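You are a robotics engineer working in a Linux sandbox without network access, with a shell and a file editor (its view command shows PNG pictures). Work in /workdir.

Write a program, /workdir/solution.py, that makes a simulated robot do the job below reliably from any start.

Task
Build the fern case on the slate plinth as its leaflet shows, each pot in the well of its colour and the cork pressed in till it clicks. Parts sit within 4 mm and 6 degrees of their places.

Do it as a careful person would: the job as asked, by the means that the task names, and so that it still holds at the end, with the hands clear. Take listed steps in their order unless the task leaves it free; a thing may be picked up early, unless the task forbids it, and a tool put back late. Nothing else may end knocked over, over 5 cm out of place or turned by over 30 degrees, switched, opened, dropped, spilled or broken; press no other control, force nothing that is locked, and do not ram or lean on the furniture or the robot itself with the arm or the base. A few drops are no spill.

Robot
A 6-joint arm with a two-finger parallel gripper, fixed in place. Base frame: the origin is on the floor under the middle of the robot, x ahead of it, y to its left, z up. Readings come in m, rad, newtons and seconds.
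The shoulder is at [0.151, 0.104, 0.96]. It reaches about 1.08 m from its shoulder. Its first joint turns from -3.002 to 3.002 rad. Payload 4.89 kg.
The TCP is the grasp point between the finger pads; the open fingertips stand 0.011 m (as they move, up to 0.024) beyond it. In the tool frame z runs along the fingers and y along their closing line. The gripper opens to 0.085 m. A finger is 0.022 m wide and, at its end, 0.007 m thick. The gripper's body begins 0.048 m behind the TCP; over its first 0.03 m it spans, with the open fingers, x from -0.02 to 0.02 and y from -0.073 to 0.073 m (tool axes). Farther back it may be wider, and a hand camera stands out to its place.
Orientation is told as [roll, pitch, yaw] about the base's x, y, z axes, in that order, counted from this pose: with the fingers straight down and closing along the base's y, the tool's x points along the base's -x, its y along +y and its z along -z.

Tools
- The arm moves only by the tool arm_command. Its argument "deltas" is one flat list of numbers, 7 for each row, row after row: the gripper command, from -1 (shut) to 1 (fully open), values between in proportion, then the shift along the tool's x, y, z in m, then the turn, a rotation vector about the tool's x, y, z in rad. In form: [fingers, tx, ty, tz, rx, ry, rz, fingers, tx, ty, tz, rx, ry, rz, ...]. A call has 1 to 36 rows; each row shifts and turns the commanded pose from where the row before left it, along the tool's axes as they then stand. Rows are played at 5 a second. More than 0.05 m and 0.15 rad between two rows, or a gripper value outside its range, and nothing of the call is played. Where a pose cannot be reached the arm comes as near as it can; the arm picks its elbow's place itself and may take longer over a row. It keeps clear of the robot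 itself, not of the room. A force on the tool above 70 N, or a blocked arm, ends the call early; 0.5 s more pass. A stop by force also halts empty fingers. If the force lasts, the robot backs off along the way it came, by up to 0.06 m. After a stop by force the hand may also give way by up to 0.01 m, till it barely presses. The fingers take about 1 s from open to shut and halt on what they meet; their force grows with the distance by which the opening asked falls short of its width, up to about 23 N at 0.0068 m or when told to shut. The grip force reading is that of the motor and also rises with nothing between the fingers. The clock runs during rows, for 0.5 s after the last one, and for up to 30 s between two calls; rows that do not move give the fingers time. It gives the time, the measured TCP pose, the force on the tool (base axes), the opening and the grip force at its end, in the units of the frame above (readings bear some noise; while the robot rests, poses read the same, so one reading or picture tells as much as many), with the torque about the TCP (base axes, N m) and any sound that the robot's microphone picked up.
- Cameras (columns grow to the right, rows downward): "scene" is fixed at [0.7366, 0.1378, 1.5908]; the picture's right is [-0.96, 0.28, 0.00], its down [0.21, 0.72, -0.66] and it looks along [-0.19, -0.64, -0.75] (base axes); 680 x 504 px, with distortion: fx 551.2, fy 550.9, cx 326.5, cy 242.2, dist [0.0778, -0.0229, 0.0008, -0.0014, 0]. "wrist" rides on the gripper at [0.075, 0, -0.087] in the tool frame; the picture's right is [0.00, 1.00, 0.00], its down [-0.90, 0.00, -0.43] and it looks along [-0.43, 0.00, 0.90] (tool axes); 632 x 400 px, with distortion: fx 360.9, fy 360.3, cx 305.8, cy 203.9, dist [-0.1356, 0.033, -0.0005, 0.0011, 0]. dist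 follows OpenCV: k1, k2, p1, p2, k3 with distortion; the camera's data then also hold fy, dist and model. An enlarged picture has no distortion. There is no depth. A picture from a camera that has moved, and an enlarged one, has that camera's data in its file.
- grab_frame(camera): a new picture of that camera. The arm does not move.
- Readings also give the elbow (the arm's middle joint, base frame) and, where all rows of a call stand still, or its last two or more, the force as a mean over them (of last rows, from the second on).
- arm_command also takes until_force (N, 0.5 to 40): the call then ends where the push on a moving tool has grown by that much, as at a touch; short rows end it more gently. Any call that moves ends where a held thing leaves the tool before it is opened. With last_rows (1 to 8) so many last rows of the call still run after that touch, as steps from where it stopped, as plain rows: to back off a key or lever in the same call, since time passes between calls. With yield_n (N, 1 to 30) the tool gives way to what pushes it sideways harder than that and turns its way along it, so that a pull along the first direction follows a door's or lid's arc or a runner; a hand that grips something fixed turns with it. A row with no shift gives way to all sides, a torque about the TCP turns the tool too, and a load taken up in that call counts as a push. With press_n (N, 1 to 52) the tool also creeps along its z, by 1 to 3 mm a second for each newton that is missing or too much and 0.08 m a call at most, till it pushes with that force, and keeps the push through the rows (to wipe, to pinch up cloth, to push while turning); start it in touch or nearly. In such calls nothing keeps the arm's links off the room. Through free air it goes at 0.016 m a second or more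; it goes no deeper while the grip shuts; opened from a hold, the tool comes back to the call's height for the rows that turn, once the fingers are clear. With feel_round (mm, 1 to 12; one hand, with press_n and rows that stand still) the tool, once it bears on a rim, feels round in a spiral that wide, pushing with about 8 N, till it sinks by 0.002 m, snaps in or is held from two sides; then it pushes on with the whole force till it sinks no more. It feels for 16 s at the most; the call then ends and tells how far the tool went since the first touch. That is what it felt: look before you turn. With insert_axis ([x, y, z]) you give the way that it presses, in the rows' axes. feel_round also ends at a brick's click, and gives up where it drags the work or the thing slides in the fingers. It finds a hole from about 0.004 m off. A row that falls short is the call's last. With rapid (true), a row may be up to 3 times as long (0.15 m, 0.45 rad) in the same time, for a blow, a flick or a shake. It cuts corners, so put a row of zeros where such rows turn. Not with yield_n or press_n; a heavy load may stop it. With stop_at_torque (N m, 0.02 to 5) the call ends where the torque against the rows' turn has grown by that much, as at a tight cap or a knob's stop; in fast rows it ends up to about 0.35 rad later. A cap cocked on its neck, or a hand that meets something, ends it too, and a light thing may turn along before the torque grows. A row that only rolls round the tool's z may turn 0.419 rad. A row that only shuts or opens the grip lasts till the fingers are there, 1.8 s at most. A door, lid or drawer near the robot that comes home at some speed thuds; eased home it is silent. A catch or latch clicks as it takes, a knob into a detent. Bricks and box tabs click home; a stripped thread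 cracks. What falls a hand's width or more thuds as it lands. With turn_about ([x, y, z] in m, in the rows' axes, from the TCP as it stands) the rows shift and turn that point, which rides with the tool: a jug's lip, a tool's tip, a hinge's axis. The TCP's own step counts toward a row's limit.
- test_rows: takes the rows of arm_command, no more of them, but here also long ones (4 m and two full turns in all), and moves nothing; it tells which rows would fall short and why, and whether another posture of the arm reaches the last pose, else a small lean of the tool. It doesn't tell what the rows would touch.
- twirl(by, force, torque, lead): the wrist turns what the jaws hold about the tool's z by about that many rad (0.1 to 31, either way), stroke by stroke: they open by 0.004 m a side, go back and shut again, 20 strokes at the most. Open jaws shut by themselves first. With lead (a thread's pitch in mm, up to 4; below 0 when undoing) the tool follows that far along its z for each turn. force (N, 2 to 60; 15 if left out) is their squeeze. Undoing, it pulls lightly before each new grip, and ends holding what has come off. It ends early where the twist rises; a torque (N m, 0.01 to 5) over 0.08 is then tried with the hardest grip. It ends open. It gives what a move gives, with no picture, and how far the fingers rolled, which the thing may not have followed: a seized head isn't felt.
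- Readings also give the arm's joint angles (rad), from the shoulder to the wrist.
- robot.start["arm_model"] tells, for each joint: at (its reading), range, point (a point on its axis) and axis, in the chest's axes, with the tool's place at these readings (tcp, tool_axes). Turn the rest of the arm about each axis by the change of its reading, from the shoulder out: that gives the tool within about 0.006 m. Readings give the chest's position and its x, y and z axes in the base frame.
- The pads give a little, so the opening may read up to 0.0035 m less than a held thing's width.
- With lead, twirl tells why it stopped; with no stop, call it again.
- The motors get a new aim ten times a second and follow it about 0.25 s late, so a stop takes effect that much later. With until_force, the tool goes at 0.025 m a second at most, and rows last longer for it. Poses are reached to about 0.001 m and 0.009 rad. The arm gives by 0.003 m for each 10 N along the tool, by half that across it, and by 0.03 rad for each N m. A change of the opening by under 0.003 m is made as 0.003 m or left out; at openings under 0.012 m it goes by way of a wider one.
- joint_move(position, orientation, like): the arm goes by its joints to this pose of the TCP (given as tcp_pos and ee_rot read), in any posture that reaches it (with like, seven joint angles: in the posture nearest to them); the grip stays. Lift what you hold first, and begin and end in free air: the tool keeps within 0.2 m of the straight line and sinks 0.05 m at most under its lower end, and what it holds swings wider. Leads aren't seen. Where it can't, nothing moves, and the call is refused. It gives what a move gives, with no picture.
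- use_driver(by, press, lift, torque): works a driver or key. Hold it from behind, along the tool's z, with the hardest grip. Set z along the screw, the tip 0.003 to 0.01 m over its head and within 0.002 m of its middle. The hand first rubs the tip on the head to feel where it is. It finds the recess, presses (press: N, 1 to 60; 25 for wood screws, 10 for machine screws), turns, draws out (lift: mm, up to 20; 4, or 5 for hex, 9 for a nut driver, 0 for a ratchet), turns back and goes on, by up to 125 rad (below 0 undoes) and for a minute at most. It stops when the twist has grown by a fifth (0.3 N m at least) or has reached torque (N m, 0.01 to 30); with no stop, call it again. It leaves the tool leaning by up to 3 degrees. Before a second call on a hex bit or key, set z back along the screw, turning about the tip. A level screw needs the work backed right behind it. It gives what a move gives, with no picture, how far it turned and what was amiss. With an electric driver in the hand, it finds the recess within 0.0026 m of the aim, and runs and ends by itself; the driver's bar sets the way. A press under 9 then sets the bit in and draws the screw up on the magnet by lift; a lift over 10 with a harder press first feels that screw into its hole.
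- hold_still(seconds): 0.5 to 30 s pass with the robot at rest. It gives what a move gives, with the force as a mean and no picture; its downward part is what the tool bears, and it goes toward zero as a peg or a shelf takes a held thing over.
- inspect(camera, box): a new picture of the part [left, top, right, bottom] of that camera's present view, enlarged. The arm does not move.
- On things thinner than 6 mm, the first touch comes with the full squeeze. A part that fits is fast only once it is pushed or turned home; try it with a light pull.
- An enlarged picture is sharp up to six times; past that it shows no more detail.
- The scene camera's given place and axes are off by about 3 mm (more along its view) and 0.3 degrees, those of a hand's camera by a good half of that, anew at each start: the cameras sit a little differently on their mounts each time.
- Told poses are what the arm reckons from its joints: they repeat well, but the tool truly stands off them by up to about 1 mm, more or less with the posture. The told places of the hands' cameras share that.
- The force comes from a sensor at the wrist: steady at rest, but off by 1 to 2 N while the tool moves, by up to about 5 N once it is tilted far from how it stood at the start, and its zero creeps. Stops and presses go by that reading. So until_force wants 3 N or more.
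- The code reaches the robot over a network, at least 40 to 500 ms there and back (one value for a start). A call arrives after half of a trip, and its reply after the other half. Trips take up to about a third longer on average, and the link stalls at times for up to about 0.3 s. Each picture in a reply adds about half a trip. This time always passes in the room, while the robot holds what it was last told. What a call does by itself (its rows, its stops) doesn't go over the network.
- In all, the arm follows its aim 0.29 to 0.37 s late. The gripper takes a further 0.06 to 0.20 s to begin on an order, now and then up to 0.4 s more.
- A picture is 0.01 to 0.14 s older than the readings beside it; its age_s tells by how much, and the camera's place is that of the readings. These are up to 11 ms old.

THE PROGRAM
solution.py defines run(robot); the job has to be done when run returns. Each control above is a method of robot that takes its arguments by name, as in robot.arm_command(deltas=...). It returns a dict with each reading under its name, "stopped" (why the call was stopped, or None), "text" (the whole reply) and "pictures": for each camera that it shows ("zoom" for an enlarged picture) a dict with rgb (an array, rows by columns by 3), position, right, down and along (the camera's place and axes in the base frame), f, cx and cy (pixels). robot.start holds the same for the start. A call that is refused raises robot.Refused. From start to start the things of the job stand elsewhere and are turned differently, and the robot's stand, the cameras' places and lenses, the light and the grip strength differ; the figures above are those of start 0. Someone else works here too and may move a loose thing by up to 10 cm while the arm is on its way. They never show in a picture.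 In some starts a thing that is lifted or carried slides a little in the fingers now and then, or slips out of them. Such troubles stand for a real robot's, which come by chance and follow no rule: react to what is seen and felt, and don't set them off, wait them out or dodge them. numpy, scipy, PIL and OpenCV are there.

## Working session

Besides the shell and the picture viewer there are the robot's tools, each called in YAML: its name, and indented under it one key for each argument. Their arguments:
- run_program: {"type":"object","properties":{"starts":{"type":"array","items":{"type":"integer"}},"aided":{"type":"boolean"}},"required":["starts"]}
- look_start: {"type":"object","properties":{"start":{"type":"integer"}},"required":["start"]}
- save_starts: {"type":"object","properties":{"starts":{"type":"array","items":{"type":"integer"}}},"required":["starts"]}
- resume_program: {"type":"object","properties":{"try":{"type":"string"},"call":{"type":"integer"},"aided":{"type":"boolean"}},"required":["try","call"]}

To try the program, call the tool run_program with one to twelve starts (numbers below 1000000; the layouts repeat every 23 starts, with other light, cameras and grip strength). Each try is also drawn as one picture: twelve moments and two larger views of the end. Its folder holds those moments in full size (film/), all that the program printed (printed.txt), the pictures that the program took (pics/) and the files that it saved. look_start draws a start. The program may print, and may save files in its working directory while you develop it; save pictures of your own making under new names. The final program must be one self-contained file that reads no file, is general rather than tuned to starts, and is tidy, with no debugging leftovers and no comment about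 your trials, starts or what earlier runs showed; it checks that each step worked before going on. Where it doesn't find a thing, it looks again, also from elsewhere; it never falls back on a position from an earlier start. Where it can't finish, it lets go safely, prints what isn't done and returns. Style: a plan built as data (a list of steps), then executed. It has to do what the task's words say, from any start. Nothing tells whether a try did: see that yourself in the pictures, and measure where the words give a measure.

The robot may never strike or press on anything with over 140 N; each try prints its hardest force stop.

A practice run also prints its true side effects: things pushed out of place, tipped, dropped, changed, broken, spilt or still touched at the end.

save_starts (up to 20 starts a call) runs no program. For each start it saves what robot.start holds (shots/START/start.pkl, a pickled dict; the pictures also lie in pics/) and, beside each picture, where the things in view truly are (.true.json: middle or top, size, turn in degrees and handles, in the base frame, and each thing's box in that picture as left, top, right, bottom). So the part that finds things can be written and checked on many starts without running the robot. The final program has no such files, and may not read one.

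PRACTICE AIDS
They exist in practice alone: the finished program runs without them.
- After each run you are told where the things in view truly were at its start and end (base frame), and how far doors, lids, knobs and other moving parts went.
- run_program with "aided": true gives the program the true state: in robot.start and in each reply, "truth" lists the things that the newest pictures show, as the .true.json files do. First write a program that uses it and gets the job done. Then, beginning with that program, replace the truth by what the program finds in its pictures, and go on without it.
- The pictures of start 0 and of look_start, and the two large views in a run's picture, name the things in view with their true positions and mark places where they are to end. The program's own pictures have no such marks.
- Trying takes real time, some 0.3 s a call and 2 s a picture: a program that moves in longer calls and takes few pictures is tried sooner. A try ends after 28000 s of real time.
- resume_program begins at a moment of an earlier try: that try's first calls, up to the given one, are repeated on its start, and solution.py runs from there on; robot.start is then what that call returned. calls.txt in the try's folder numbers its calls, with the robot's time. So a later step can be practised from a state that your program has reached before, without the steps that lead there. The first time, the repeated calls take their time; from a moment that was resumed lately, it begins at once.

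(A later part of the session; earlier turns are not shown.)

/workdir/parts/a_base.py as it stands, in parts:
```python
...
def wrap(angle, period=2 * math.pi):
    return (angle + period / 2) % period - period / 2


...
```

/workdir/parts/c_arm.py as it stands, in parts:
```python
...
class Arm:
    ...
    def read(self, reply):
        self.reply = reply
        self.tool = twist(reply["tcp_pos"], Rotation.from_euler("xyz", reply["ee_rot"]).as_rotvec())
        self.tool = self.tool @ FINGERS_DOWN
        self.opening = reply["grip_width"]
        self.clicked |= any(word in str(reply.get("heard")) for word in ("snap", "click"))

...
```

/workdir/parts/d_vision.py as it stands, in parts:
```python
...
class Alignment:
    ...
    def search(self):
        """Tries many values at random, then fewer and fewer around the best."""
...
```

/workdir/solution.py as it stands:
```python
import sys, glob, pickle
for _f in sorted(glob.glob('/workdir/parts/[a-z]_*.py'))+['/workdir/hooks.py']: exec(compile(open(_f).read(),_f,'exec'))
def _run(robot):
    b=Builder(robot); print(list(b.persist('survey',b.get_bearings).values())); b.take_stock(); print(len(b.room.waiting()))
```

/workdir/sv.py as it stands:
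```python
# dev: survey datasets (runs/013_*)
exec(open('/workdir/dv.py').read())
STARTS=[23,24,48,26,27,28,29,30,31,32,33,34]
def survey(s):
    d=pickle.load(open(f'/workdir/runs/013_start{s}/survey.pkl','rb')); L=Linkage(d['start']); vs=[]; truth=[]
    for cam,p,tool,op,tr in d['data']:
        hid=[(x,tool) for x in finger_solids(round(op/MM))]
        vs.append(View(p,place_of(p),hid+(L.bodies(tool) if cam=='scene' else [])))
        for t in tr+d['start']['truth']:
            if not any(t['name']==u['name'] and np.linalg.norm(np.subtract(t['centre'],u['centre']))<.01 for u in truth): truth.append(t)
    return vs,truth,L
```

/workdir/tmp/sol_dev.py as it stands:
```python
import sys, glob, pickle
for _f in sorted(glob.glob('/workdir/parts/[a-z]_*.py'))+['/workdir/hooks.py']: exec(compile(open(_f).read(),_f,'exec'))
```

run_program:
  starts: [46,47,71,49,50,51,52,53,54,55,56,57]

```text
start 46: the program ran to its end; ended at 62 s after 43 calls; force stops 0; side effects: none; picture: runs/014_start46/film.png
truly, at the start (base frame, m): slate plinth middle [0.641, -0.497, 0.755], turned 73.0 degrees; fern pot middle [0.314, -0.705, 0.778], turned -166.0 degrees; nerve plant pot middle [0.223, -0.572, 0.778], turned 168.0 degrees; moss pot middle [0.384, -0.801, 0.769], turned 151.0 degrees; corner post middle [0.704, -0.194, 0.819], turned -58.0 degrees; corner post middle [0.662, -0.22, 0.819], turned -148.0 degrees; corner post middle [0.619, -0.247, 0.819], turned -148.0 degrees; corner post middle [0.577, -0.273, 0.819], turned 122.0 degrees; clear pane middle [0.835, -0.252, 0.803], turned -49.0 degrees; clear pane middle [0.802, -0.281, 0.803], turned -49.0 degrees; clear pane middle [0.769, -0.311, 0.803], turned -49.0 degrees; clear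 pane middle [0.736, -0.34, 0.803], turned -49.0 degrees; oak frame middle [0.385, -0.539, 0.748], turned -136.0 degrees; glazed roof middle [0.516, -0.716, 0.78], turned -150.0 degrees; vent cork middle [0.352, -0.875, 0.753], turned -35.0 degrees
truly, at the end (base frame, m): slate plinth middle [0.641, -0.497, 0.755], turned 73.0 degrees; fern pot middle [0.314, -0.705, 0.778], turned -166.0 degrees; nerve plant pot middle [0.223, -0.572, 0.778], turned 168.0 degrees; moss pot middle [0.384, -0.801, 0.769], turned 151.0 degrees; corner post middle [0.704, -0.194, 0.819], turned -58.0 degrees; corner post middle [0.662, -0.22, 0.819], turned -148.0 degrees; corner post middle [0.619, -0.247, 0.819], turned -148.0 degrees; corner post middle [0.577, -0.273, 0.819], turned 122.0 degrees; clear pane middle [0.835, -0.252, 0.803], turned -49.0 degrees; clear pane middle [0.802, -0.281, 0.803], turned -49.0 degrees; clear pane middle [0.769, -0.311, 0.803], turned -49.0 degrees; clear pane middle [0.736, -0.34, 0.803], turned -49.0 degrees; oak frame middle [0.385, -0.539, 0.748], turned -136.0 degrees; glazed roof middle [0.516, -0.716, 0.78], turned -150.0 degrees; vent cork middle [0.352, -0.875, 0.753], turned -35.0 degrees; pane holder middle [0.786, -0.296, 0.753], turned -139.0 degrees
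[(-25, 21), (25, 21), (0, -25)]
14

start 47: the program ran to its end; ended at 58 s after 43 calls; force stops 0; side effects: none; picture: runs/014_start47/film.png
truly, at the start (base frame, m): slate plinth middle [0.639, -0.291, 0.755], turned 63.0 degrees; fern pot middle [0.772, -0.365, 0.778], turned 139.0 degrees; nerve plant pot middle [0.357, -0.51, 0.778], turned -74.0 degrees; moss pot middle [0.329, -0.604, 0.769], turned -177.0 degrees; corner post middle [0.834, -0.059, 0.819], turned -49.0 degrees; corner post middle [0.796, -0.092, 0.819], turned -139.0 degrees; corner post middle [0.758, -0.125, 0.819], turned -139.0 degrees; corner post middle [0.721, -0.158, 0.819], turned 131.0 degrees; clear pane middle [0.92, -0.172, 0.803], turned -53.0 degrees; clear pane middle [0.885, -0.198, 0.803], turned -53.0 degrees; clear pane middle [0.85, -0.225, 0.803], turned -53.0 degrees; clear pane middle [0.815, -0.252, 0.803], turned -53.0 degrees; oak frame middle [0.441, -0.423, 0.748], turned 128.0 degrees; glazed roof middle [0.615, -0.567, 0.78], turned -68.0 degrees; vent cork middle [0.481, -0.707, 0.753], turned -71.0 degrees; post holder middle [0.777, -0.109, 0.753], turned -139.0 degrees
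truly, at the end (base frame, m): slate plinth middle [0.639, -0.291, 0.755], turned 63.0 degrees; fern pot middle [0.772, -0.365, 0.778], turned 139.0 degrees; nerve plant pot middle [0.357, -0.51, 0.778], turned -74.0 degrees; moss pot middle [0.329, -0.604, 0.769], turned -177.0 degrees; corner post middle [0.834, -0.059, 0.819], turned -49.0 degrees; corner post middle [0.796, -0.092, 0.819], turned -139.0 degrees; corner post middle [0.758, -0.125, 0.819], turned -139.0 degrees; corner post middle [0.721, -0.158, 0.819], turned 131.0 degrees; clear pane middle [0.92, -0.172, 0.803], turned -53.0 degrees; clear pane middle [0.885, -0.198, 0.803], turned -53.0 degrees; clear pane middle [0.85, -0.225, 0.803], turned -53.0 degrees; clear pane middle [0.815, -0.252, 0.803], turned -53.0 degrees; oak frame middle [0.441, -0.423, 0.748], turned 128.0 degrees; glazed roof middle [0.615, -0.567, 0.78], turned -68.0 degrees; vent cork middle [0.481, -0.707, 0.753], turned -71.0 degrees; post holder middle [0.777, -0.109, 0.753], turned -139.0 degrees
[(-25, 21), (25, 21), (0, -25)]
14

start 71: the program ran to its end; ended at 62 s after 43 calls; force stops 0; side effects: none; picture: runs/014_start71/film.png
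truly, at the start (base frame, m): slate plinth middle [0.723, -0.488, 0.755], turned 57.0 degrees; fern pot middle [0.27, -0.66, 0.778], turned -141.0 degrees; nerve plant pot middle [0.384, -0.805, 0.778], turned 74.0 degrees; moss pot middle [0.437, -0.743, 0.769], turned -163.0 degrees; corner post middle [0.747, -0.238, 0.819], turned -45.0 degrees; corner post middle [0.711, -0.274, 0.819], turned -135.0 degrees; corner post middle [0.676, -0.309, 0.819], turned -135.0 degrees; corner post middle [0.64, -0.344, 0.819], turned 135.0 degrees; clear pane middle [0.937, -0.272, 0.803], turned -29.0 degrees; clear pane middle [0.915, -0.31, 0.803], turned -29.0 degrees; clear pane middle [0.894, -0.349, 0.803], turned -29.0 degrees; clear pane middle [0.872, -0.387, 0.803], turned -29.0 degrees; oak frame middle [0.405, -0.538, 0.748], turned 112.0 degrees; glazed roof middle [0.562, -0.678, 0.78], turned -133.0 degrees; vent cork middle [0.587, -0.831, 0.753], turned 77.0 degrees
truly, at the end (base frame, m): slate plinth middle [0.723, -0.488, 0.755], turned 57.0 degrees; fern pot middle [0.27, -0.66, 0.778], turned -141.0 degrees; corner post middle [0.747, -0.238, 0.819], turned -45.0 degrees; corner post middle [0.711, -0.274, 0.819], turned -135.0 degrees; corner post middle [0.676, -0.309, 0.819], turned -135.0 degrees; corner post middle [0.64, -0.344, 0.819], turned 135.0 degrees; clear pane middle [0.937, -0.272, 0.803], turned -29.0 degrees; clear pane middle [0.915, -0.31, 0.803], turned -29.0 degrees; clear pane middle [0.894, -0.349, 0.803], turned -29.0 degrees; clear pane middle [0.872, -0.387, 0.803], turned -29.0 degrees; oak frame middle [0.405, -0.538, 0.748], turned 112.0 degrees; glazed roof middle [0.562, -0.678, 0.78], turned -133.0 degrees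; vent cork middle [0.587, -0.831, 0.753], turned 77.0 degrees; post holder middle [0.694, -0.291, 0.753], turned -135.0 degrees; pane holder middle [0.904, -0.33, 0.753], turned -119.0 degrees
[(-25, 21), (25, 21), (0, -25)]
14

start 49: the program ran to its end; ended at 62 s after 43 calls; force stops 0; side effects: none; picture: runs/014_start49/film.png
truly, at the start (base frame, m): slate plinth middle [0.616, -0.348, 0.755], turned 153.0 degrees; fern pot middle [0.391, -0.694, 0.778], turned 91.0 degrees; nerve plant pot middle [0.305, -0.521, 0.778], turned 43.0 degrees; moss pot middle [0.219, -0.595, 0.769], turned -85.0 degrees; corner post middle [0.689, -0.058, 0.819], turned -50.0 degrees; corner post middle [0.651, -0.091, 0.819], turned -140.0 degrees; corner post middle [0.613, -0.123, 0.819], turned -140.0 degrees; corner post middle [0.574, -0.155, 0.819], turned 130.0 degrees; clear pane middle [0.805, -0.147, 0.803], turned -45.0 degrees; clear pane middle [0.774, -0.178, 0.803], turned -45.0 degrees; clear pane middle [0.742, -0.209, 0.803], turned -45.0 degrees; clear pane middle [0.711, -0.24, 0.803], turned -45.0 degrees; oak frame middle [0.367, -0.38, 0.748], turned -136.0 degrees; glazed roof middle [0.492, -0.528, 0.78], turned -141.0 degrees; vent cork middle [0.579, -0.702, 0.753], turned 13.0 degrees; fern case leaflet middle [0.799, -0.551, 0.873], turned -126.0 degrees
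truly, at the end (base frame, m): slate plinth middle [0.616, -0.348, 0.755], turned 153.0 degrees; fern pot middle [0.391, -0.694, 0.778], turned 91.0 degrees; nerve plant pot middle [0.305, -0.521, 0.778], turned 43.0 degrees; moss pot middle [0.219, -0.595, 0.769], turned -85.0 degrees; corner post middle [0.689, -0.058, 0.819], turned -50.0 degrees; corner post middle [0.651, -0.091, 0.819], turned -140.0 degrees; corner post middle [0.613, -0.123, 0.819], turned -140.0 degrees; corner post middle [0.574, -0.155, 0.819], turned 130.0 degrees; clear pane middle [0.805, -0.147, 0.803], turned -45.0 degrees; clear pane middle [0.774, -0.178, 0.803], turned -45.0 degrees; clear pane middle [0.742, -0.209, 0.803], turned -45.0 degrees; clear pane middle [0.711, -0.24, 0.803], turned -45.0 degrees; oak frame middle [0.367, -0.38, 0.748], turned -136.0 degrees; glazed roof middle [0.492, -0.528, 0.78], turned -141.0 degrees; vent cork middle [0.579, -0.702, 0.753], turned 13.0 degrees; pane holder middle [0.758, -0.194, 0.753], turned -135.0 degrees
[(-25, 21), (25, 21), (0, -25)]
14

start 50: the program ran to its end; ended at 65 s after 43 calls; force stops 0; side effects: none; picture: runs/014_start50/film.png
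truly, at the start (base frame, m): slate plinth middle [0.494, -0.384, 0.755], turned -40.0 degrees; fern pot middle [0.229, -0.679, 0.778], turned 128.0 degrees; nerve plant pot middle [0.147, -0.637, 0.778], turned 152.0 degrees; moss pot middle [0.598, -0.541, 0.769], turned -4.0 degrees; corner post middle [0.705, -0.151, 0.819], turned -45.0 degrees; corner post middle [0.67, -0.186, 0.819], turned -135.0 degrees; corner post middle [0.635, -0.222, 0.819], turned -135.0 degrees; corner post middle [0.6, -0.257, 0.819], turned 135.0 degrees; clear pane middle [0.878, -0.308, 0.803], turned -62.0 degrees; clear pane middle [0.84, -0.329, 0.803], turned -62.0 degrees; clear pane middle [0.801, -0.35, 0.803], turned -62.0 degrees; clear pane middle [0.762, -0.371, 0.803], turned -62.0 degrees; oak frame middle [0.365, -0.556, 0.748], turned -107.0 degrees; glazed roof middle [0.433, -0.899, 0.78], turned 22.0 degrees; vent cork middle [0.518, -0.682, 0.753], turned -82.0 degrees
truly, at the end (base frame, m): slate plinth middle [0.494, -0.384, 0.755], turned -40.0 degrees; fern pot middle [0.229, -0.679, 0.778], turned 128.0 degrees; nerve plant pot middle [0.147, -0.637, 0.778], turned 152.0 degrees; moss pot middle [0.598, -0.541, 0.769], turned -4.0 degrees; corner post middle [0.705, -0.151, 0.819], turned -45.0 degrees; corner post middle [0.67, -0.186, 0.819], turned -135.0 degrees; corner post middle [0.635, -0.222, 0.819], turned -135.0 degrees; corner post middle [0.6, -0.257, 0.819], turned 135.0 degrees; clear pane middle [0.878, -0.308, 0.803], turned -62.0 degrees; clear pane middle [0.84, -0.329, 0.803], turned -62.0 degrees; clear pane middle [0.801, -0.35, 0.803], turned -62.0 degrees; clear pane middle [0.762, -0.371, 0.803], turned -62.0 degrees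; oak frame middle [0.365, -0.556, 0.748], turned -107.0 degrees; glazed roof middle [0.433, -0.899, 0.78], turned 22.0 degrees; vent cork middle [0.518, -0.682, 0.753], turned -82.0 degrees; pane holder middle [0.82, -0.339, 0.753], turned -152.0 degrees
[(-25, 21), (25, 21), (0, -25)]
14

start 51: the program ran to its end; ended at 62 s after 43 calls; force stops 0; side effects: none; picture: runs/014_start51/film.png
truly, at the start (base frame, m): slate plinth middle [0.578, -0.498, 0.755], turned -144.0 degrees; fern pot middle [0.251, -0.683, 0.778], turned -4.0 degrees; nerve plant pot middle [0.505, -0.915, 0.778], turned 38.0 degrees; moss pot middle [0.318, -0.875, 0.769], turned 13.0 degrees; corner post middle [0.722, -0.202, 0.819], turned -55.0 degrees; corner post middle [0.681, -0.231, 0.819], turned -145.0 degrees; corner post middle [0.64, -0.259, 0.819], turned -145.0 degrees; corner post middle [0.598, -0.287, 0.819], turned 125.0 degrees; clear pane middle [0.824, -0.343, 0.803], turned -31.0 degrees; clear pane middle [0.802, -0.38, 0.803], turned -31.0 degrees; clear pane middle [0.779, -0.418, 0.803], turned -31.0 degrees; clear pane middle [0.757, -0.456, 0.803], turned -31.0 degrees; oak frame middle [0.327, -0.55, 0.748], turned -129.0 degrees; glazed roof middle [0.474, -0.702, 0.78], turned -112.0 degrees; vent cork middle [0.657, -0.617, 0.753], turned -138.0 degrees; post holder middle [0.66, -0.245, 0.753], turned -145.0 degrees
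truly, at the end (base frame, m): slate plinth middle [0.578, -0.498, 0.755], turned -144.0 degrees; fern pot middle [0.251, -0.683, 0.778], turned -4.0 degrees; nerve plant pot middle [0.505, -0.915, 0.778], turned 38.0 degrees; moss pot middle [0.318, -0.875, 0.769], turned 13.0 degrees; corner post middle [0.722, -0.202, 0.819], turned -55.0 degrees; corner post middle [0.681, -0.231, 0.819], turned -145.0 degrees; corner post middle [0.64, -0.259, 0.819], turned -145.0 degrees; corner post middle [0.598, -0.287, 0.819], turned 125.0 degrees; clear pane middle [0.824, -0.343, 0.803], turned -31.0 degrees; clear pane middle [0.802, -0.38, 0.803], turned -31.0 degrees; clear pane middle [0.779, -0.418, 0.803], turned -31.0 degrees; clear pane middle [0.757, -0.456, 0.803], turned -31.0 degrees; oak frame middle [0.327, -0.55, 0.748], turned -129.0 degrees; glazed roof middle [0.474, -0.702, 0.78], turned -112.0 degrees; vent cork middle [0.657, -0.617, 0.753], turned -138.0 degrees; post holder middle [0.66, -0.245, 0.753], turned -145.0 degrees
[(-25, 21), (25, 21), (0, -25)]
14

start 52: the program ran to its end; ended at 77 s after 43 calls; force stops 0; side effects: none; picture: runs/014_start52/film.png
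truly, at the start (base frame, m): slate plinth middle [0.65, -0.497, 0.755], turned 150.0 degrees; fern pot middle [0.488, -0.394, 0.778], turned -97.0 degrees; nerve plant pot middle [0.237, -0.68, 0.778], turned -170.0 degrees; moss pot middle [0.552, -0.764, 0.769], turned 97.0 degrees; corner post middle [0.653, -0.177, 0.819], turned -33.0 degrees; corner post middle [0.626, -0.218, 0.819], turned -123.0 degrees; corner post middle [0.598, -0.26, 0.819], turned -123.0 degrees; corner post middle [0.571, -0.302, 0.819], turned 147.0 degrees; clear pane middle [0.835, -0.277, 0.803], turned -39.0 degrees; clear pane middle [0.808, -0.311, 0.803], turned -39.0 degrees; clear pane middle [0.78, -0.345, 0.803], turned -39.0 degrees; clear pane middle [0.752, -0.379, 0.803], turned -39.0 degrees; oak frame middle [0.342, -0.531, 0.748], turned -88.0 degrees; glazed roof middle [0.485, -0.66, 0.78], turned -137.0 degrees; vent cork middle [0.395, -0.722, 0.753], turned -102.0 degrees
truly, at the end (base frame, m): slate plinth middle [0.65, -0.497, 0.755], turned 150.0 degrees; fern pot middle [0.488, -0.394, 0.778], turned -97.0 degrees; nerve plant pot middle [0.237, -0.68, 0.778], turned -170.0 degrees; moss pot middle [0.552, -0.764, 0.769], turned 97.0 degrees; corner post middle [0.653, -0.177, 0.819], turned -33.0 degrees; corner post middle [0.626, -0.218, 0.819], turned -123.0 degrees; corner post middle [0.598, -0.26, 0.819], turned -123.0 degrees; corner post middle [0.571, -0.302, 0.819], turned 147.0 degrees; clear pane middle [0.835, -0.277, 0.803], turned -39.0 degrees; clear pane middle [0.808, -0.311, 0.803], turned -39.0 degrees; clear pane middle [0.78, -0.345, 0.803], turned -39.0 degrees; clear pane middle [0.752, -0.379, 0.803], turned -39.0 degrees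; oak frame middle [0.342, -0.531, 0.748], turned -88.0 degrees; glazed roof middle [0.485, -0.66, 0.78], turned -137.0 degrees; vent cork middle [0.395, -0.722, 0.753], turned -102.0 degrees; pane holder middle [0.794, -0.328, 0.753], turned -129.0 degrees
[(-25, 21), (25, 21), (0, -25)]
14

start 53: the program ran to its end; ended at 64 s after 43 calls; force stops 0; side effects: none; picture: runs/014_start53/film.png
truly, at the start (base frame, m): slate plinth middle [0.592, -0.381, 0.755], turned 32.0 degrees; fern pot middle [0.457, -0.676, 0.778], turned 156.0 degrees; nerve plant pot middle [0.425, -0.754, 0.778], turned -3.0 degrees; moss pot middle [0.618, -0.797, 0.769], turned 141.0 degrees; corner post middle [0.777, -0.15, 0.819], turned -45.0 degrees; corner post middle [0.741, -0.185, 0.819], turned -135.0 degrees; corner post middle [0.706, -0.22, 0.819], turned -135.0 degrees; corner post middle [0.67, -0.255, 0.819], turned 135.0 degrees; clear pane middle [0.933, -0.334, 0.803], turned -83.0 degrees; clear pane middle [0.889, -0.339, 0.803], turned -83.0 degrees; clear pane middle [0.845, -0.345, 0.803], turned -83.0 degrees; clear pane middle [0.802, -0.35, 0.803], turned -83.0 degrees; oak frame middle [0.393, -0.543, 0.748], turned 144.0 degrees; glazed roof middle [0.512, -0.884, 0.78], turned 28.0 degrees; vent cork middle [0.307, -0.659, 0.753], turned -62.0 degrees; post holder middle [0.723, -0.203, 0.753], turned -135.0 degrees
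truly, at the end (base frame, m): slate plinth middle [0.592, -0.381, 0.755], turned 32.0 degrees; fern pot middle [0.457, -0.676, 0.778], turned 156.0 degrees; nerve plant pot middle [0.425, -0.754, 0.778], turned -3.0 degrees; corner post middle [0.777, -0.15, 0.819], turned -45.0 degrees; corner post middle [0.741, -0.185, 0.819], turned -135.0 degrees; corner post middle [0.706, -0.22, 0.819], turned -135.0 degrees; corner post middle [0.67, -0.255, 0.819], turned 135.0 degrees; clear pane middle [0.933, -0.334, 0.803], turned -83.0 degrees; clear pane middle [0.889, -0.339, 0.803], turned -83.0 degrees; clear pane middle [0.845, -0.345, 0.803], turned -83.0 degrees; clear pane middle [0.802, -0.35, 0.803], turned -83.0 degrees; oak frame middle [0.393, -0.543, 0.748], turned 144.0 degrees; vent cork middle [0.307, -0.659, 0.753], turned -62.0 degrees; post holder middle [0.723, -0.203, 0.753], turned -135.0 degrees; pane holder middle [0.867, -0.342, 0.753], turned -173.0 degrees
[(-25, 21), (25, 21), (0, -25)]
14

start 54: the program ran to its end; ended at 76 s after 43 calls; force stops 0; side effects: none; picture: runs/014_start54/film.png
truly, at the start (base frame, m): slate plinth middle [0.725, -0.372, 0.755], turned 129.0 degrees; fern pot middle [0.395, -0.562, 0.778], turned -146.0 degrees; nerve plant pot middle [0.529, -0.22, 0.778], turned 160.0 degrees; moss pot middle [0.407, -0.639, 0.769], turned -123.0 degrees; corner post middle [0.751, -0.09, 0.819], turned -45.0 degrees; corner post middle [0.715, -0.125, 0.819], turned -135.0 degrees; corner post middle [0.68, -0.161, 0.819], turned -135.0 degrees; corner post middle [0.645, -0.196, 0.819], turned 135.0 degrees; clear pane middle [0.919, -0.147, 0.803], turned -60.0 degrees; clear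 pane middle [0.881, -0.169, 0.803], turned -60.0 degrees; clear pane middle [0.843, -0.192, 0.803], turned -60.0 degrees; clear pane middle [0.805, -0.214, 0.803], turned -60.0 degrees; oak frame middle [0.428, -0.386, 0.748], turned -136.0 degrees; glazed roof middle [0.549, -0.557, 0.78], turned -134.0 degrees; vent cork middle [0.59, -0.717, 0.753], turned 157.0 degrees; post holder middle [0.698, -0.143, 0.753], turned -135.0 degrees
truly, at the end (base frame, m): slate plinth middle [0.725, -0.372, 0.755], turned 129.0 degrees; fern pot middle [0.395, -0.562, 0.778], turned -146.0 degrees; nerve plant pot middle [0.529, -0.22, 0.778], turned 160.0 degrees; moss pot middle [0.407, -0.639, 0.769], turned -123.0 degrees; corner post middle [0.751, -0.09, 0.819], turned -45.0 degrees; corner post middle [0.715, -0.125, 0.819], turned -135.0 degrees; corner post middle [0.68, -0.161, 0.819], turned -135.0 degrees; corner post middle [0.645, -0.196, 0.819], turned 135.0 degrees; clear pane middle [0.919, -0.147, 0.803], turned -60.0 degrees; clear pane middle [0.881, -0.169, 0.803], turned -60.0 degrees; clear pane middle [0.843, -0.192, 0.803], turned -60.0 degrees; clear pane middle [0.805, -0.214, 0.803], turned -60.0 degrees; oak frame middle [0.428, -0.386, 0.748], turned -136.0 degrees; glazed roof middle [0.549, -0.557, 0.78], turned -134.0 degrees; vent cork middle [0.59, -0.717, 0.753], turned 157.0 degrees; pane holder middle [0.862, -0.18, 0.753], turned -150.0 degrees
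[(-25, 21), (25, 21), (0, -25)]
14

start 55: the program ran to its end; ended at 80 s after 43 calls; force stops 0; side effects: none; picture: runs/014_start55/film.png
truly, at the start (base frame, m): slate plinth middle [0.624, -0.423, 0.755], turned -137.0 degrees; fern pot middle [0.619, -0.78, 0.778], turned -100.0 degrees; nerve plant pot middle [0.258, -0.562, 0.778], turned 177.0 degrees; moss pot middle [0.438, -0.759, 0.769], turned -37.0 degrees; corner post middle [0.674, -0.126, 0.819], turned -42.0 degrees; corner post middle [0.641, -0.163, 0.819], turned -132.0 degrees; corner post middle [0.607, -0.2, 0.819], turned -132.0 degrees; corner post middle [0.574, -0.238, 0.819], turned 138.0 degrees; clear pane middle [0.875, -0.248, 0.803], turned -55.0 degrees; clear pane middle [0.839, -0.273, 0.803], turned -55.0 degrees; clear pane middle [0.803, -0.298, 0.803], turned -55.0 degrees; clear pane middle [0.767, -0.323, 0.803], turned -55.0 degrees; oak frame middle [0.397, -0.494, 0.748], turned -136.0 degrees; glazed roof middle [0.501, -0.644, 0.78], turned -142.0 degrees; vent cork middle [0.203, -0.585, 0.753], turned -139.0 degrees; post holder middle [0.624, -0.182, 0.753], turned -132.0 degrees
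truly, at the end (base frame, m): slate plinth middle [0.624, -0.423, 0.755], turned -137.0 degrees; fern pot middle [0.619, -0.78, 0.778], turned -100.0 degrees; nerve plant pot middle [0.258, -0.562, 0.778], turned 177.0 degrees; moss pot middle [0.438, -0.759, 0.769], turned -37.0 degrees; corner post middle [0.674, -0.126, 0.819], turned -42.0 degrees; corner post middle [0.641, -0.163, 0.819], turned -132.0 degrees; corner post middle [0.607, -0.2, 0.819], turned -132.0 degrees; corner post middle [0.574, -0.238, 0.819], turned 138.0 degrees; clear pane middle [0.875, -0.248, 0.803], turned -55.0 degrees; clear pane middle [0.839, -0.273, 0.803], turned -55.0 degrees; clear pane middle [0.803, -0.298, 0.803], turned -55.0 degrees; clear pane middle [0.767, -0.323, 0.803], turned -55.0 degrees; oak frame middle [0.397, -0.494, 0.748], turned -136.0 degrees; glazed roof middle [0.501, -0.644, 0.78], turned -142.0 degrees; vent cork middle [0.203, -0.585, 0.753], turned -139.0 degrees; pane holder middle [0.821, -0.286, 0.753], turned -145.0 degrees
[(-25, 21), (25, 21), (0, -25)]
14

start 56: the program ran to its end; ended at 62 s after 43 calls; force stops 0; side effects: none; picture: runs/014_start56/film.png
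truly, at the start (base frame, m): slate plinth middle [0.596, -0.469, 0.755], turned -163.0 degrees; fern pot middle [0.203, -0.554, 0.778], turned 76.0 degrees; nerve plant pot middle [0.479, -0.299, 0.778], turned -164.0 degrees; moss pot middle [0.389, -0.748, 0.769], turned -150.0 degrees; corner post middle [0.704, -0.105, 0.819], turned -39.0 degrees; corner post middle [0.672, -0.144, 0.819], turned -129.0 degrees; corner post middle [0.641, -0.183, 0.819], turned -129.0 degrees; corner post middle [0.61, -0.222, 0.819], turned 141.0 degrees; clear pane middle [0.797, -0.205, 0.803], turned -40.0 degrees; clear pane middle [0.769, -0.238, 0.803], turned -40.0 degrees; clear pane middle [0.741, -0.272, 0.803], turned -40.0 degrees; clear pane middle [0.712, -0.306, 0.803], turned -40.0 degrees; oak frame middle [0.357, -0.531, 0.748], turned -133.0 degrees; glazed roof middle [0.48, -0.655, 0.78], turned -123.0 degrees; vent cork middle [0.259, -0.701, 0.753], turned -119.0 degrees
truly, at the end (base frame, m): slate plinth middle [0.596, -0.469, 0.755], turned -163.0 degrees; fern pot middle [0.203, -0.554, 0.778], turned 76.0 degrees; nerve plant pot middle [0.479, -0.299, 0.778], turned -164.0 degrees; moss pot middle [0.389, -0.748, 0.769], turned -150.0 degrees; corner post middle [0.704, -0.105, 0.819], turned -39.0 degrees; corner post middle [0.672, -0.144, 0.819], turned -129.0 degrees; corner post middle [0.641, -0.183, 0.819], turned -129.0 degrees; corner post middle [0.61, -0.222, 0.819], turned 141.0 degrees; clear pane middle [0.797, -0.205, 0.803], turned -40.0 degrees; clear pane middle [0.769, -0.238, 0.803], turned -40.0 degrees; clear pane middle [0.741, -0.272, 0.803], turned -40.0 degrees; clear pane middle [0.712, -0.306, 0.803], turned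 -40.0 degrees; oak frame middle [0.357, -0.531, 0.748], turned -133.0 degrees; glazed roof middle [0.48, -0.655, 0.78], turned -123.0 degrees; vent cork middle [0.259, -0.701, 0.753], turned -119.0 degrees; pane holder middle [0.755, -0.255, 0.753], turned -130.0 degrees
[(-25, 21), (25, 21), (0, -25)]
14

start 57: the program ran to its end; ended at 62 s after 43 calls; force stops 0; side effects: none; picture: runs/014_start57/film.png
truly, at the start (base frame, m): slate plinth middle [0.712, -0.447, 0.755], turned 41.0 degrees; fern pot middle [0.45, -0.762, 0.778], turned 82.0 degrees; nerve plant pot middle [0.587, -0.287, 0.778], turned -136.0 degrees; moss pot middle [0.298, -0.653, 0.769], turned 83.0 degrees; corner post middle [0.771, -0.096, 0.819], turned -62.0 degrees; corner post middle [0.727, -0.12, 0.819], turned -152.0 degrees; corner post middle [0.683, -0.144, 0.819], turned -152.0 degrees; corner post middle [0.639, -0.168, 0.819], turned 118.0 degrees; clear pane middle [0.929, -0.205, 0.803], turned -43.0 degrees; clear pane middle [0.899, -0.237, 0.803], turned -43.0 degrees; clear pane middle [0.869, -0.269, 0.803], turned -43.0 degrees; clear pane middle [0.839, -0.301, 0.803], turned -43.0 degrees; oak frame middle [0.427, -0.406, 0.748], turned -130.0 degrees; glazed roof middle [0.532, -0.609, 0.78], turned -174.0 degrees; vent cork middle [0.611, -0.346, 0.753], turned 35.0 degrees; post holder middle [0.705, -0.132, 0.753], turned -152.0 degrees
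truly, at the end (base frame, m): slate plinth middle [0.712, -0.447, 0.755], turned 41.0 degrees; fern pot middle [0.45, -0.762, 0.778], turned 82.0 degrees; nerve plant pot middle [0.587, -0.287, 0.778], turned -136.0 degrees; moss pot middle [0.298, -0.653, 0.769], turned 83.0 degrees; corner post middle [0.771, -0.096, 0.819], turned -62.0 degrees; corner post middle [0.727, -0.12, 0.819], turned -152.0 degrees; corner post middle [0.683, -0.144, 0.819], turned -152.0 degrees; corner post middle [0.639, -0.168, 0.819], turned 118.0 degrees; clear pane middle [0.929, -0.205, 0.803], turned -43.0 degrees; clear pane middle [0.899, -0.237, 0.803], turned -43.0 degrees; clear pane middle [0.869, -0.269, 0.803], turned -43.0 degrees; clear pane middle [0.839, -0.301, 0.803], turned -43.0 degrees; oak frame middle [0.427, -0.406, 0.748], turned -130.0 degrees; glazed roof middle [0.532, -0.609, 0.78], turned -174.0 degrees; vent cork middle [0.611, -0.346, 0.753], turned 35.0 degrees; post holder middle [0.705, -0.132, 0.753], turned -152.0 degrees
[(-25, 21), (25, 21), (0, -25)]
14
```

```bash
cd /workdir; cat > tmp/ev.py <<'E'
exec(open('/workdir/sv.py').read())
import re
TR={s%23:survey(s)[1] for s in STARTS}
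NM={'pane':'clear pane','roof':'glazed roof','cork':'vent cork'}
SH={'POST':'post','PANE':'pane','POT':'pot','CORK':'cork','ROOF':'roof','FRAME':'frame'}
stat={}
for d in sorted(glob.glob(f'/workdir/runs/{sys.argv[1]}_*')):
    s=int(d.split('start')[1]); tr=TR[s%23]; L=open(d+'/log.txt').read(); o=[]
    for m in re.finditer(r'stock ([a-z ]+) (\S+) (\S+) (\S+) yaw (\S+)',L):
        n=NM.get(m[1],m[1]); p=np.array([float(m[2]),float(m[3])]); t=min((t for t in tr if t['name']==n),key=lambda t:np.linalg.norm(p-t['centre'][:2]))
        per={'corner post':360,'clear pane':180,'oak frame':90,'glazed roof':90}.get(n)
        o.append('%s%.0f%s'%(n.split()[-1][:3],np.linalg.norm(p-t['centre'][:2])*1e3,'/%.0f'%wrap(float(m[5])-t['yaw'],per) if per else ''))
    print(s,*o); print('    ',re.search(r'note (.*?\])',L)[1],re.search(r'= calibrate plinth (.*)',L)[1])
    for m in re.finditer(r'cand\d+ (\S+) col (\S+) sup (\S+) n (\d+) at (\S+) (\S+)',L):
        if m[1] not in SH: continue
        p=np.array([float(m[5]),float(m[6])]); dd=min(np.linalg.norm(p-t['centre'][:2]) for t in tr if t['name'].endswith(SH[m[1]]))
        stat.setdefault((m[1],dd<.004),[]).append((float(m[2]),float(m[3]),int(m[4]),s,round(dd*1e3)))
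for (k,ok),v in sorted(stat.items()):
    v.sort(key=lambda x:x[1] if ok else -x[1]); print(k,ok,len(v),v[:5],'col',min(x[0] for x in v),max(x[0] for x in v))
E
python3 tmp/ev.py 014
```

```text
46 roo2/0 fra2/0 pan1/1 pan2/0 pan1/1 pan2/1 pos1/89 pos1/-3 pos1/-92 pos0/-91 pot2 pot2 pot3 cor3
     [2.6, 1.36, 1.15] (642.40 -497.28 739.38 | 0.00 0.00 72.84) mount (0.11 -1.76 -1.42 | -0.13 0.04 -0.12) walls [(-135, 0.47)]
47 roo2/-0 fra1/0 pan2/-0 pan3/0 pan2/-0 pan2/-0 pos2/87 pos2/5 pos3/-92 pos3/-89 pot3 pot1 pot2 cor2
     [2.68, 1.62, 1.36] (640.65 -291.30 740.42 | 0.00 0.00 62.64) mount (1.07 -1.03 -2.41 | 0.13 -0.15 0.25) walls [(-135, 0.32)]
49 roo1/0 fra0/0 pan1/-0 pan1/-0 pan1/-0 pan1/-0 pos1/-1 pos1/-1 pos1/-1 pos2/-1 pot0 pot0 pot0 cor2
     [2.52, 1.65, 1.15] (615.90 -346.99 740.35 | 0.00 0.00 153.11) mount (0.87 1.36 -2.36 | 0.01 0.18 -0.23) walls [(-135, 0.36)]
50 roo3/-0 fra1/0 pan1/0 pan2/0 pan1/0 pan1/0 pos2/89 pos1/1 pos1/-90 pos2/-1 pot2 pot1 pot1 cor2
     [2.49, 1.47, 1.35] (495.93 -384.09 739.93 | 0.00 0.00 -40.49) mount (-0.13 1.98 0.33 | 0.12 0.19 -0.23) walls [(-135, 0.47)]
51 roo0/0 fra1/0 pan1/0 pan1/0 pan2/0 pan1/0 pos1/-3 pos1/0 pos1/-93 pos0/-2 pot2 pot1 pot0 cor1
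     [2.7, 1.75, 1.51] (577.15 -498.42 740.33 | -0.00 -0.00 -144.19) mount (-0.36 1.38 0.66 | 0.24 0.11 -0.28) walls [(-46, 1.22), (-138, 0.48), (-135, 0.52)]
52 roo1/-0 fra1/-0 pan2/-0 pan1/-0 pan1/-0 pan1/-0 pos1/4 pos1/-89 pos2/90 pos1/-89 pot1 pot1 pot0 cor0
     [2.62, 1.75, 1.25] (651.51 -497.12 741.64 | 0.00 0.00 150.10) mount (-0.28 1.50 -1.57 | 0.13 -0.04 0.00) walls [(-135, 0.46)]
53 roo3/0 fra0/0 pan2/-0 pan3/-1 pan2/-0 pan2/0 pos1/89 pos1/1 pos1/-90 pos2/-91 pot2 pot1 pot2 cor1
     [2.74, 1.62, 1.47] (593.55 -381.46 740.19 | 0.00 0.00 32.16) mount (0.62 -0.16 0.24 | 0.08 0.08 0.08) walls [(-135, 0.42)]
54 roo1/-0 fra1/-0 pan2/0 pan1/-0 pan2/0 pan2/0 pos2/-2 pos1/1 pos1/1 pos2/-0 pot1 pot1 pot2 cor0
     [2.47, 1.65, 1.05] (725.88 -372.59 739.93 | 0.00 0.00 128.59) mount (1.75 -0.20 -0.30 | 0.06 0.03 -0.01) walls [(-135, 0.31)]
55 roo2/-0 fra3/0 pan3/-1 pan3/-1 pan3/-1 pan3/-1 pos2/88 pos2/1 pos2/-91 pos2/-91 pot4 pot4 pot3 cor2
     [2.74, 1.86, 1.61] (623.88 -424.20 740.63 | -0.00 -0.00 -136.88) mount (1.42 1.62 0.23 | 0.05 -0.11 0.12) walls [(-135, 0.43)]
56 roo3/0 fra2/0 pan3/-0 pan3/-0 pan3/-0 pan2/-0 pos2/3 pos3/89 pos3/-90 pos3/-0 pot1 pot2 pot3 cor3
     [2.41, 1.65, 1.41] (597.67 -467.49 740.05 | -0.00 -0.00 -163.53) mount (0.95 0.34 -3.49 | 0.15 0.17 -0.08) walls [(-136, 0.45)]
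57 roo3/-1 fra3/-0 pan1/-1 pan1/-1 pan1/-1 pan2/-1 pos1/-2 pos1/-2 pos1/1 pos1/-3 pot4 pot4 pot0 cor3
     [2.64, 1.36, 1.34] (710.68 -446.31 739.31 | 0.00 0.00 41.13) mount (-0.12 0.69 4.78 | 0.12 -0.04 0.13) walls [(-135, 0.36)]
71 roo3/-0 fra2/-0 pan2/-1 pan2/-0 pan2/-0 pan2/-1 pos2/-0 pos2/-1 pos2/-2 pos2/1 pot2 pot2 pot3 cor2
     [2.55, 1.42, 1.21] (721.70 -487.96 739.78 | 0.00 0.00 56.68) mount (-0.63 1.81 -1.96 | -0.06 -0.04 -0.06) walls [(-139, 0.37), (-134, 0.43)]
CORK False 48 [(0.31, 0.82, 14, 57, 205), (0.31, 0.79, 18, 71, 135), (0.22, 0.69, 201, 71, 894), (0.25, 0.57, 129, 50, 441), (0.27, 0.54, 42, 56, 739)] col 0.21 0.33
CORK True 12 [(0.83, 0.49, 555, 54, 0), (0.81, 0.49, 500, 71, 2), (0.62, 0.52, 356, 46, 3), (0.84, 0.52, 634, 51, 1), (0.83, 0.53, 544, 50, 2)] col 0.62 0.84
FRAME False 48 [(0.24, 0.41, 1525, 53, 33), (0.18, 0.37, 2068, 51, 472), (0.25, 0.35, 1369, 51, 120), (0.21, 0.35, 1510, 55, 38), (0.19, 0.35, 1975, 55, 445)] col 0.18 0.27
FRAME True 12 [(0.64, 0.69, 1439, 53, 0), (0.62, 0.69, 1501, 56, 2), (0.62, 0.7, 1700, 46, 2), (0.55, 0.7, 1439, 55, 3), (0.56, 0.71, 1236, 47, 1)] col 0.49 0.67
PANE False 84 [(0.31, 0.56, 983, 55, 208), (0.33, 0.55, 932, 55, 209), (0.34, 0.47, 1057, 46, 148), (0.31, 0.47, 1021, 52, 200), (0.31, 0.46, 857, 49, 152)] col 0.27 0.42
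PANE True 48 [(0.48, 0.58, 1280, 46, 2), (0.43, 0.6, 1431, 51, 1), (0.54, 0.61, 1291, 56, 2), (0.45, 0.61, 1186, 57, 1), (0.43, 0.61, 1304, 57, 2)] col 0.38 0.64
POST False 84 [(0.19, 0.71, 13, 49, 481), (0.18, 0.5, 63, 56, 391), (0.19, 0.47, 75, 50, 474), (0.16, 0.46, 88, 56, 342), (0.18, 0.43, 79, 57, 424)] col 0.14 0.49
POST True 48 [(0.52, 0.53, 748, 47, 3), (0.47, 0.53, 550, 56, 3), (0.6, 0.53, 574, 57, 1), (0.58, 0.53, 608, 57, 1), (0.56, 0.53, 551, 57, 1)] col 0.43 0.64
POT False 54 [(0.32, 0.79, 560, 55, 4), (0.22, 0.72, 649, 55, 4), (0.29, 0.4, 320, 50, 580), (0.32, 0.39, 264, 51, 851), (0.33, 0.39, 272, 55, 769)] col 0.05 0.33
POT True 34 [(0.27, 0.69, 444, 51, 0), (0.21, 0.69, 476, 54, 2), (0.19, 0.69, 408, 57, 0), (0.27, 0.7, 449, 51, 1), (0.21, 0.7, 493, 54, 1)] col 0.13 0.37
ROOF False 48 [(0.34, 0.52, 1142, 51, 214), (0.3, 0.51, 987, 47, 224), (0.3, 0.51, 1047, 55, 182), (0.27, 0.49, 880, 49, 194), (0.29, 0.49, 1019, 52, 196)] col 0.16 0.41
ROOF True 12 [(0.5, 0.64, 949, 50, 3), (0.57, 0.67, 1493, 57, 3), (0.54, 0.68, 1467, 56, 3), (0.53, 0.68, 1343, 71, 3), (0.59, 0.69, 1544, 46, 2)] col 0.5 0.59
```

```bash
cd /workdir; cp tmp/sol_dev.py solution.py; sed -i 's/^PARTS_LIST = .*/PARTS_LIST = {OAK_FRAME: 1, GLAZED_ROOF: 1, CORNER_POST: 4, CLEAR_PANE: 4, FERN: 1, MOSS: 1, NERVE_PLANT: 1, VENT_CORK: 1}/' parts/f_plan.py
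```

```text
(no output)
```

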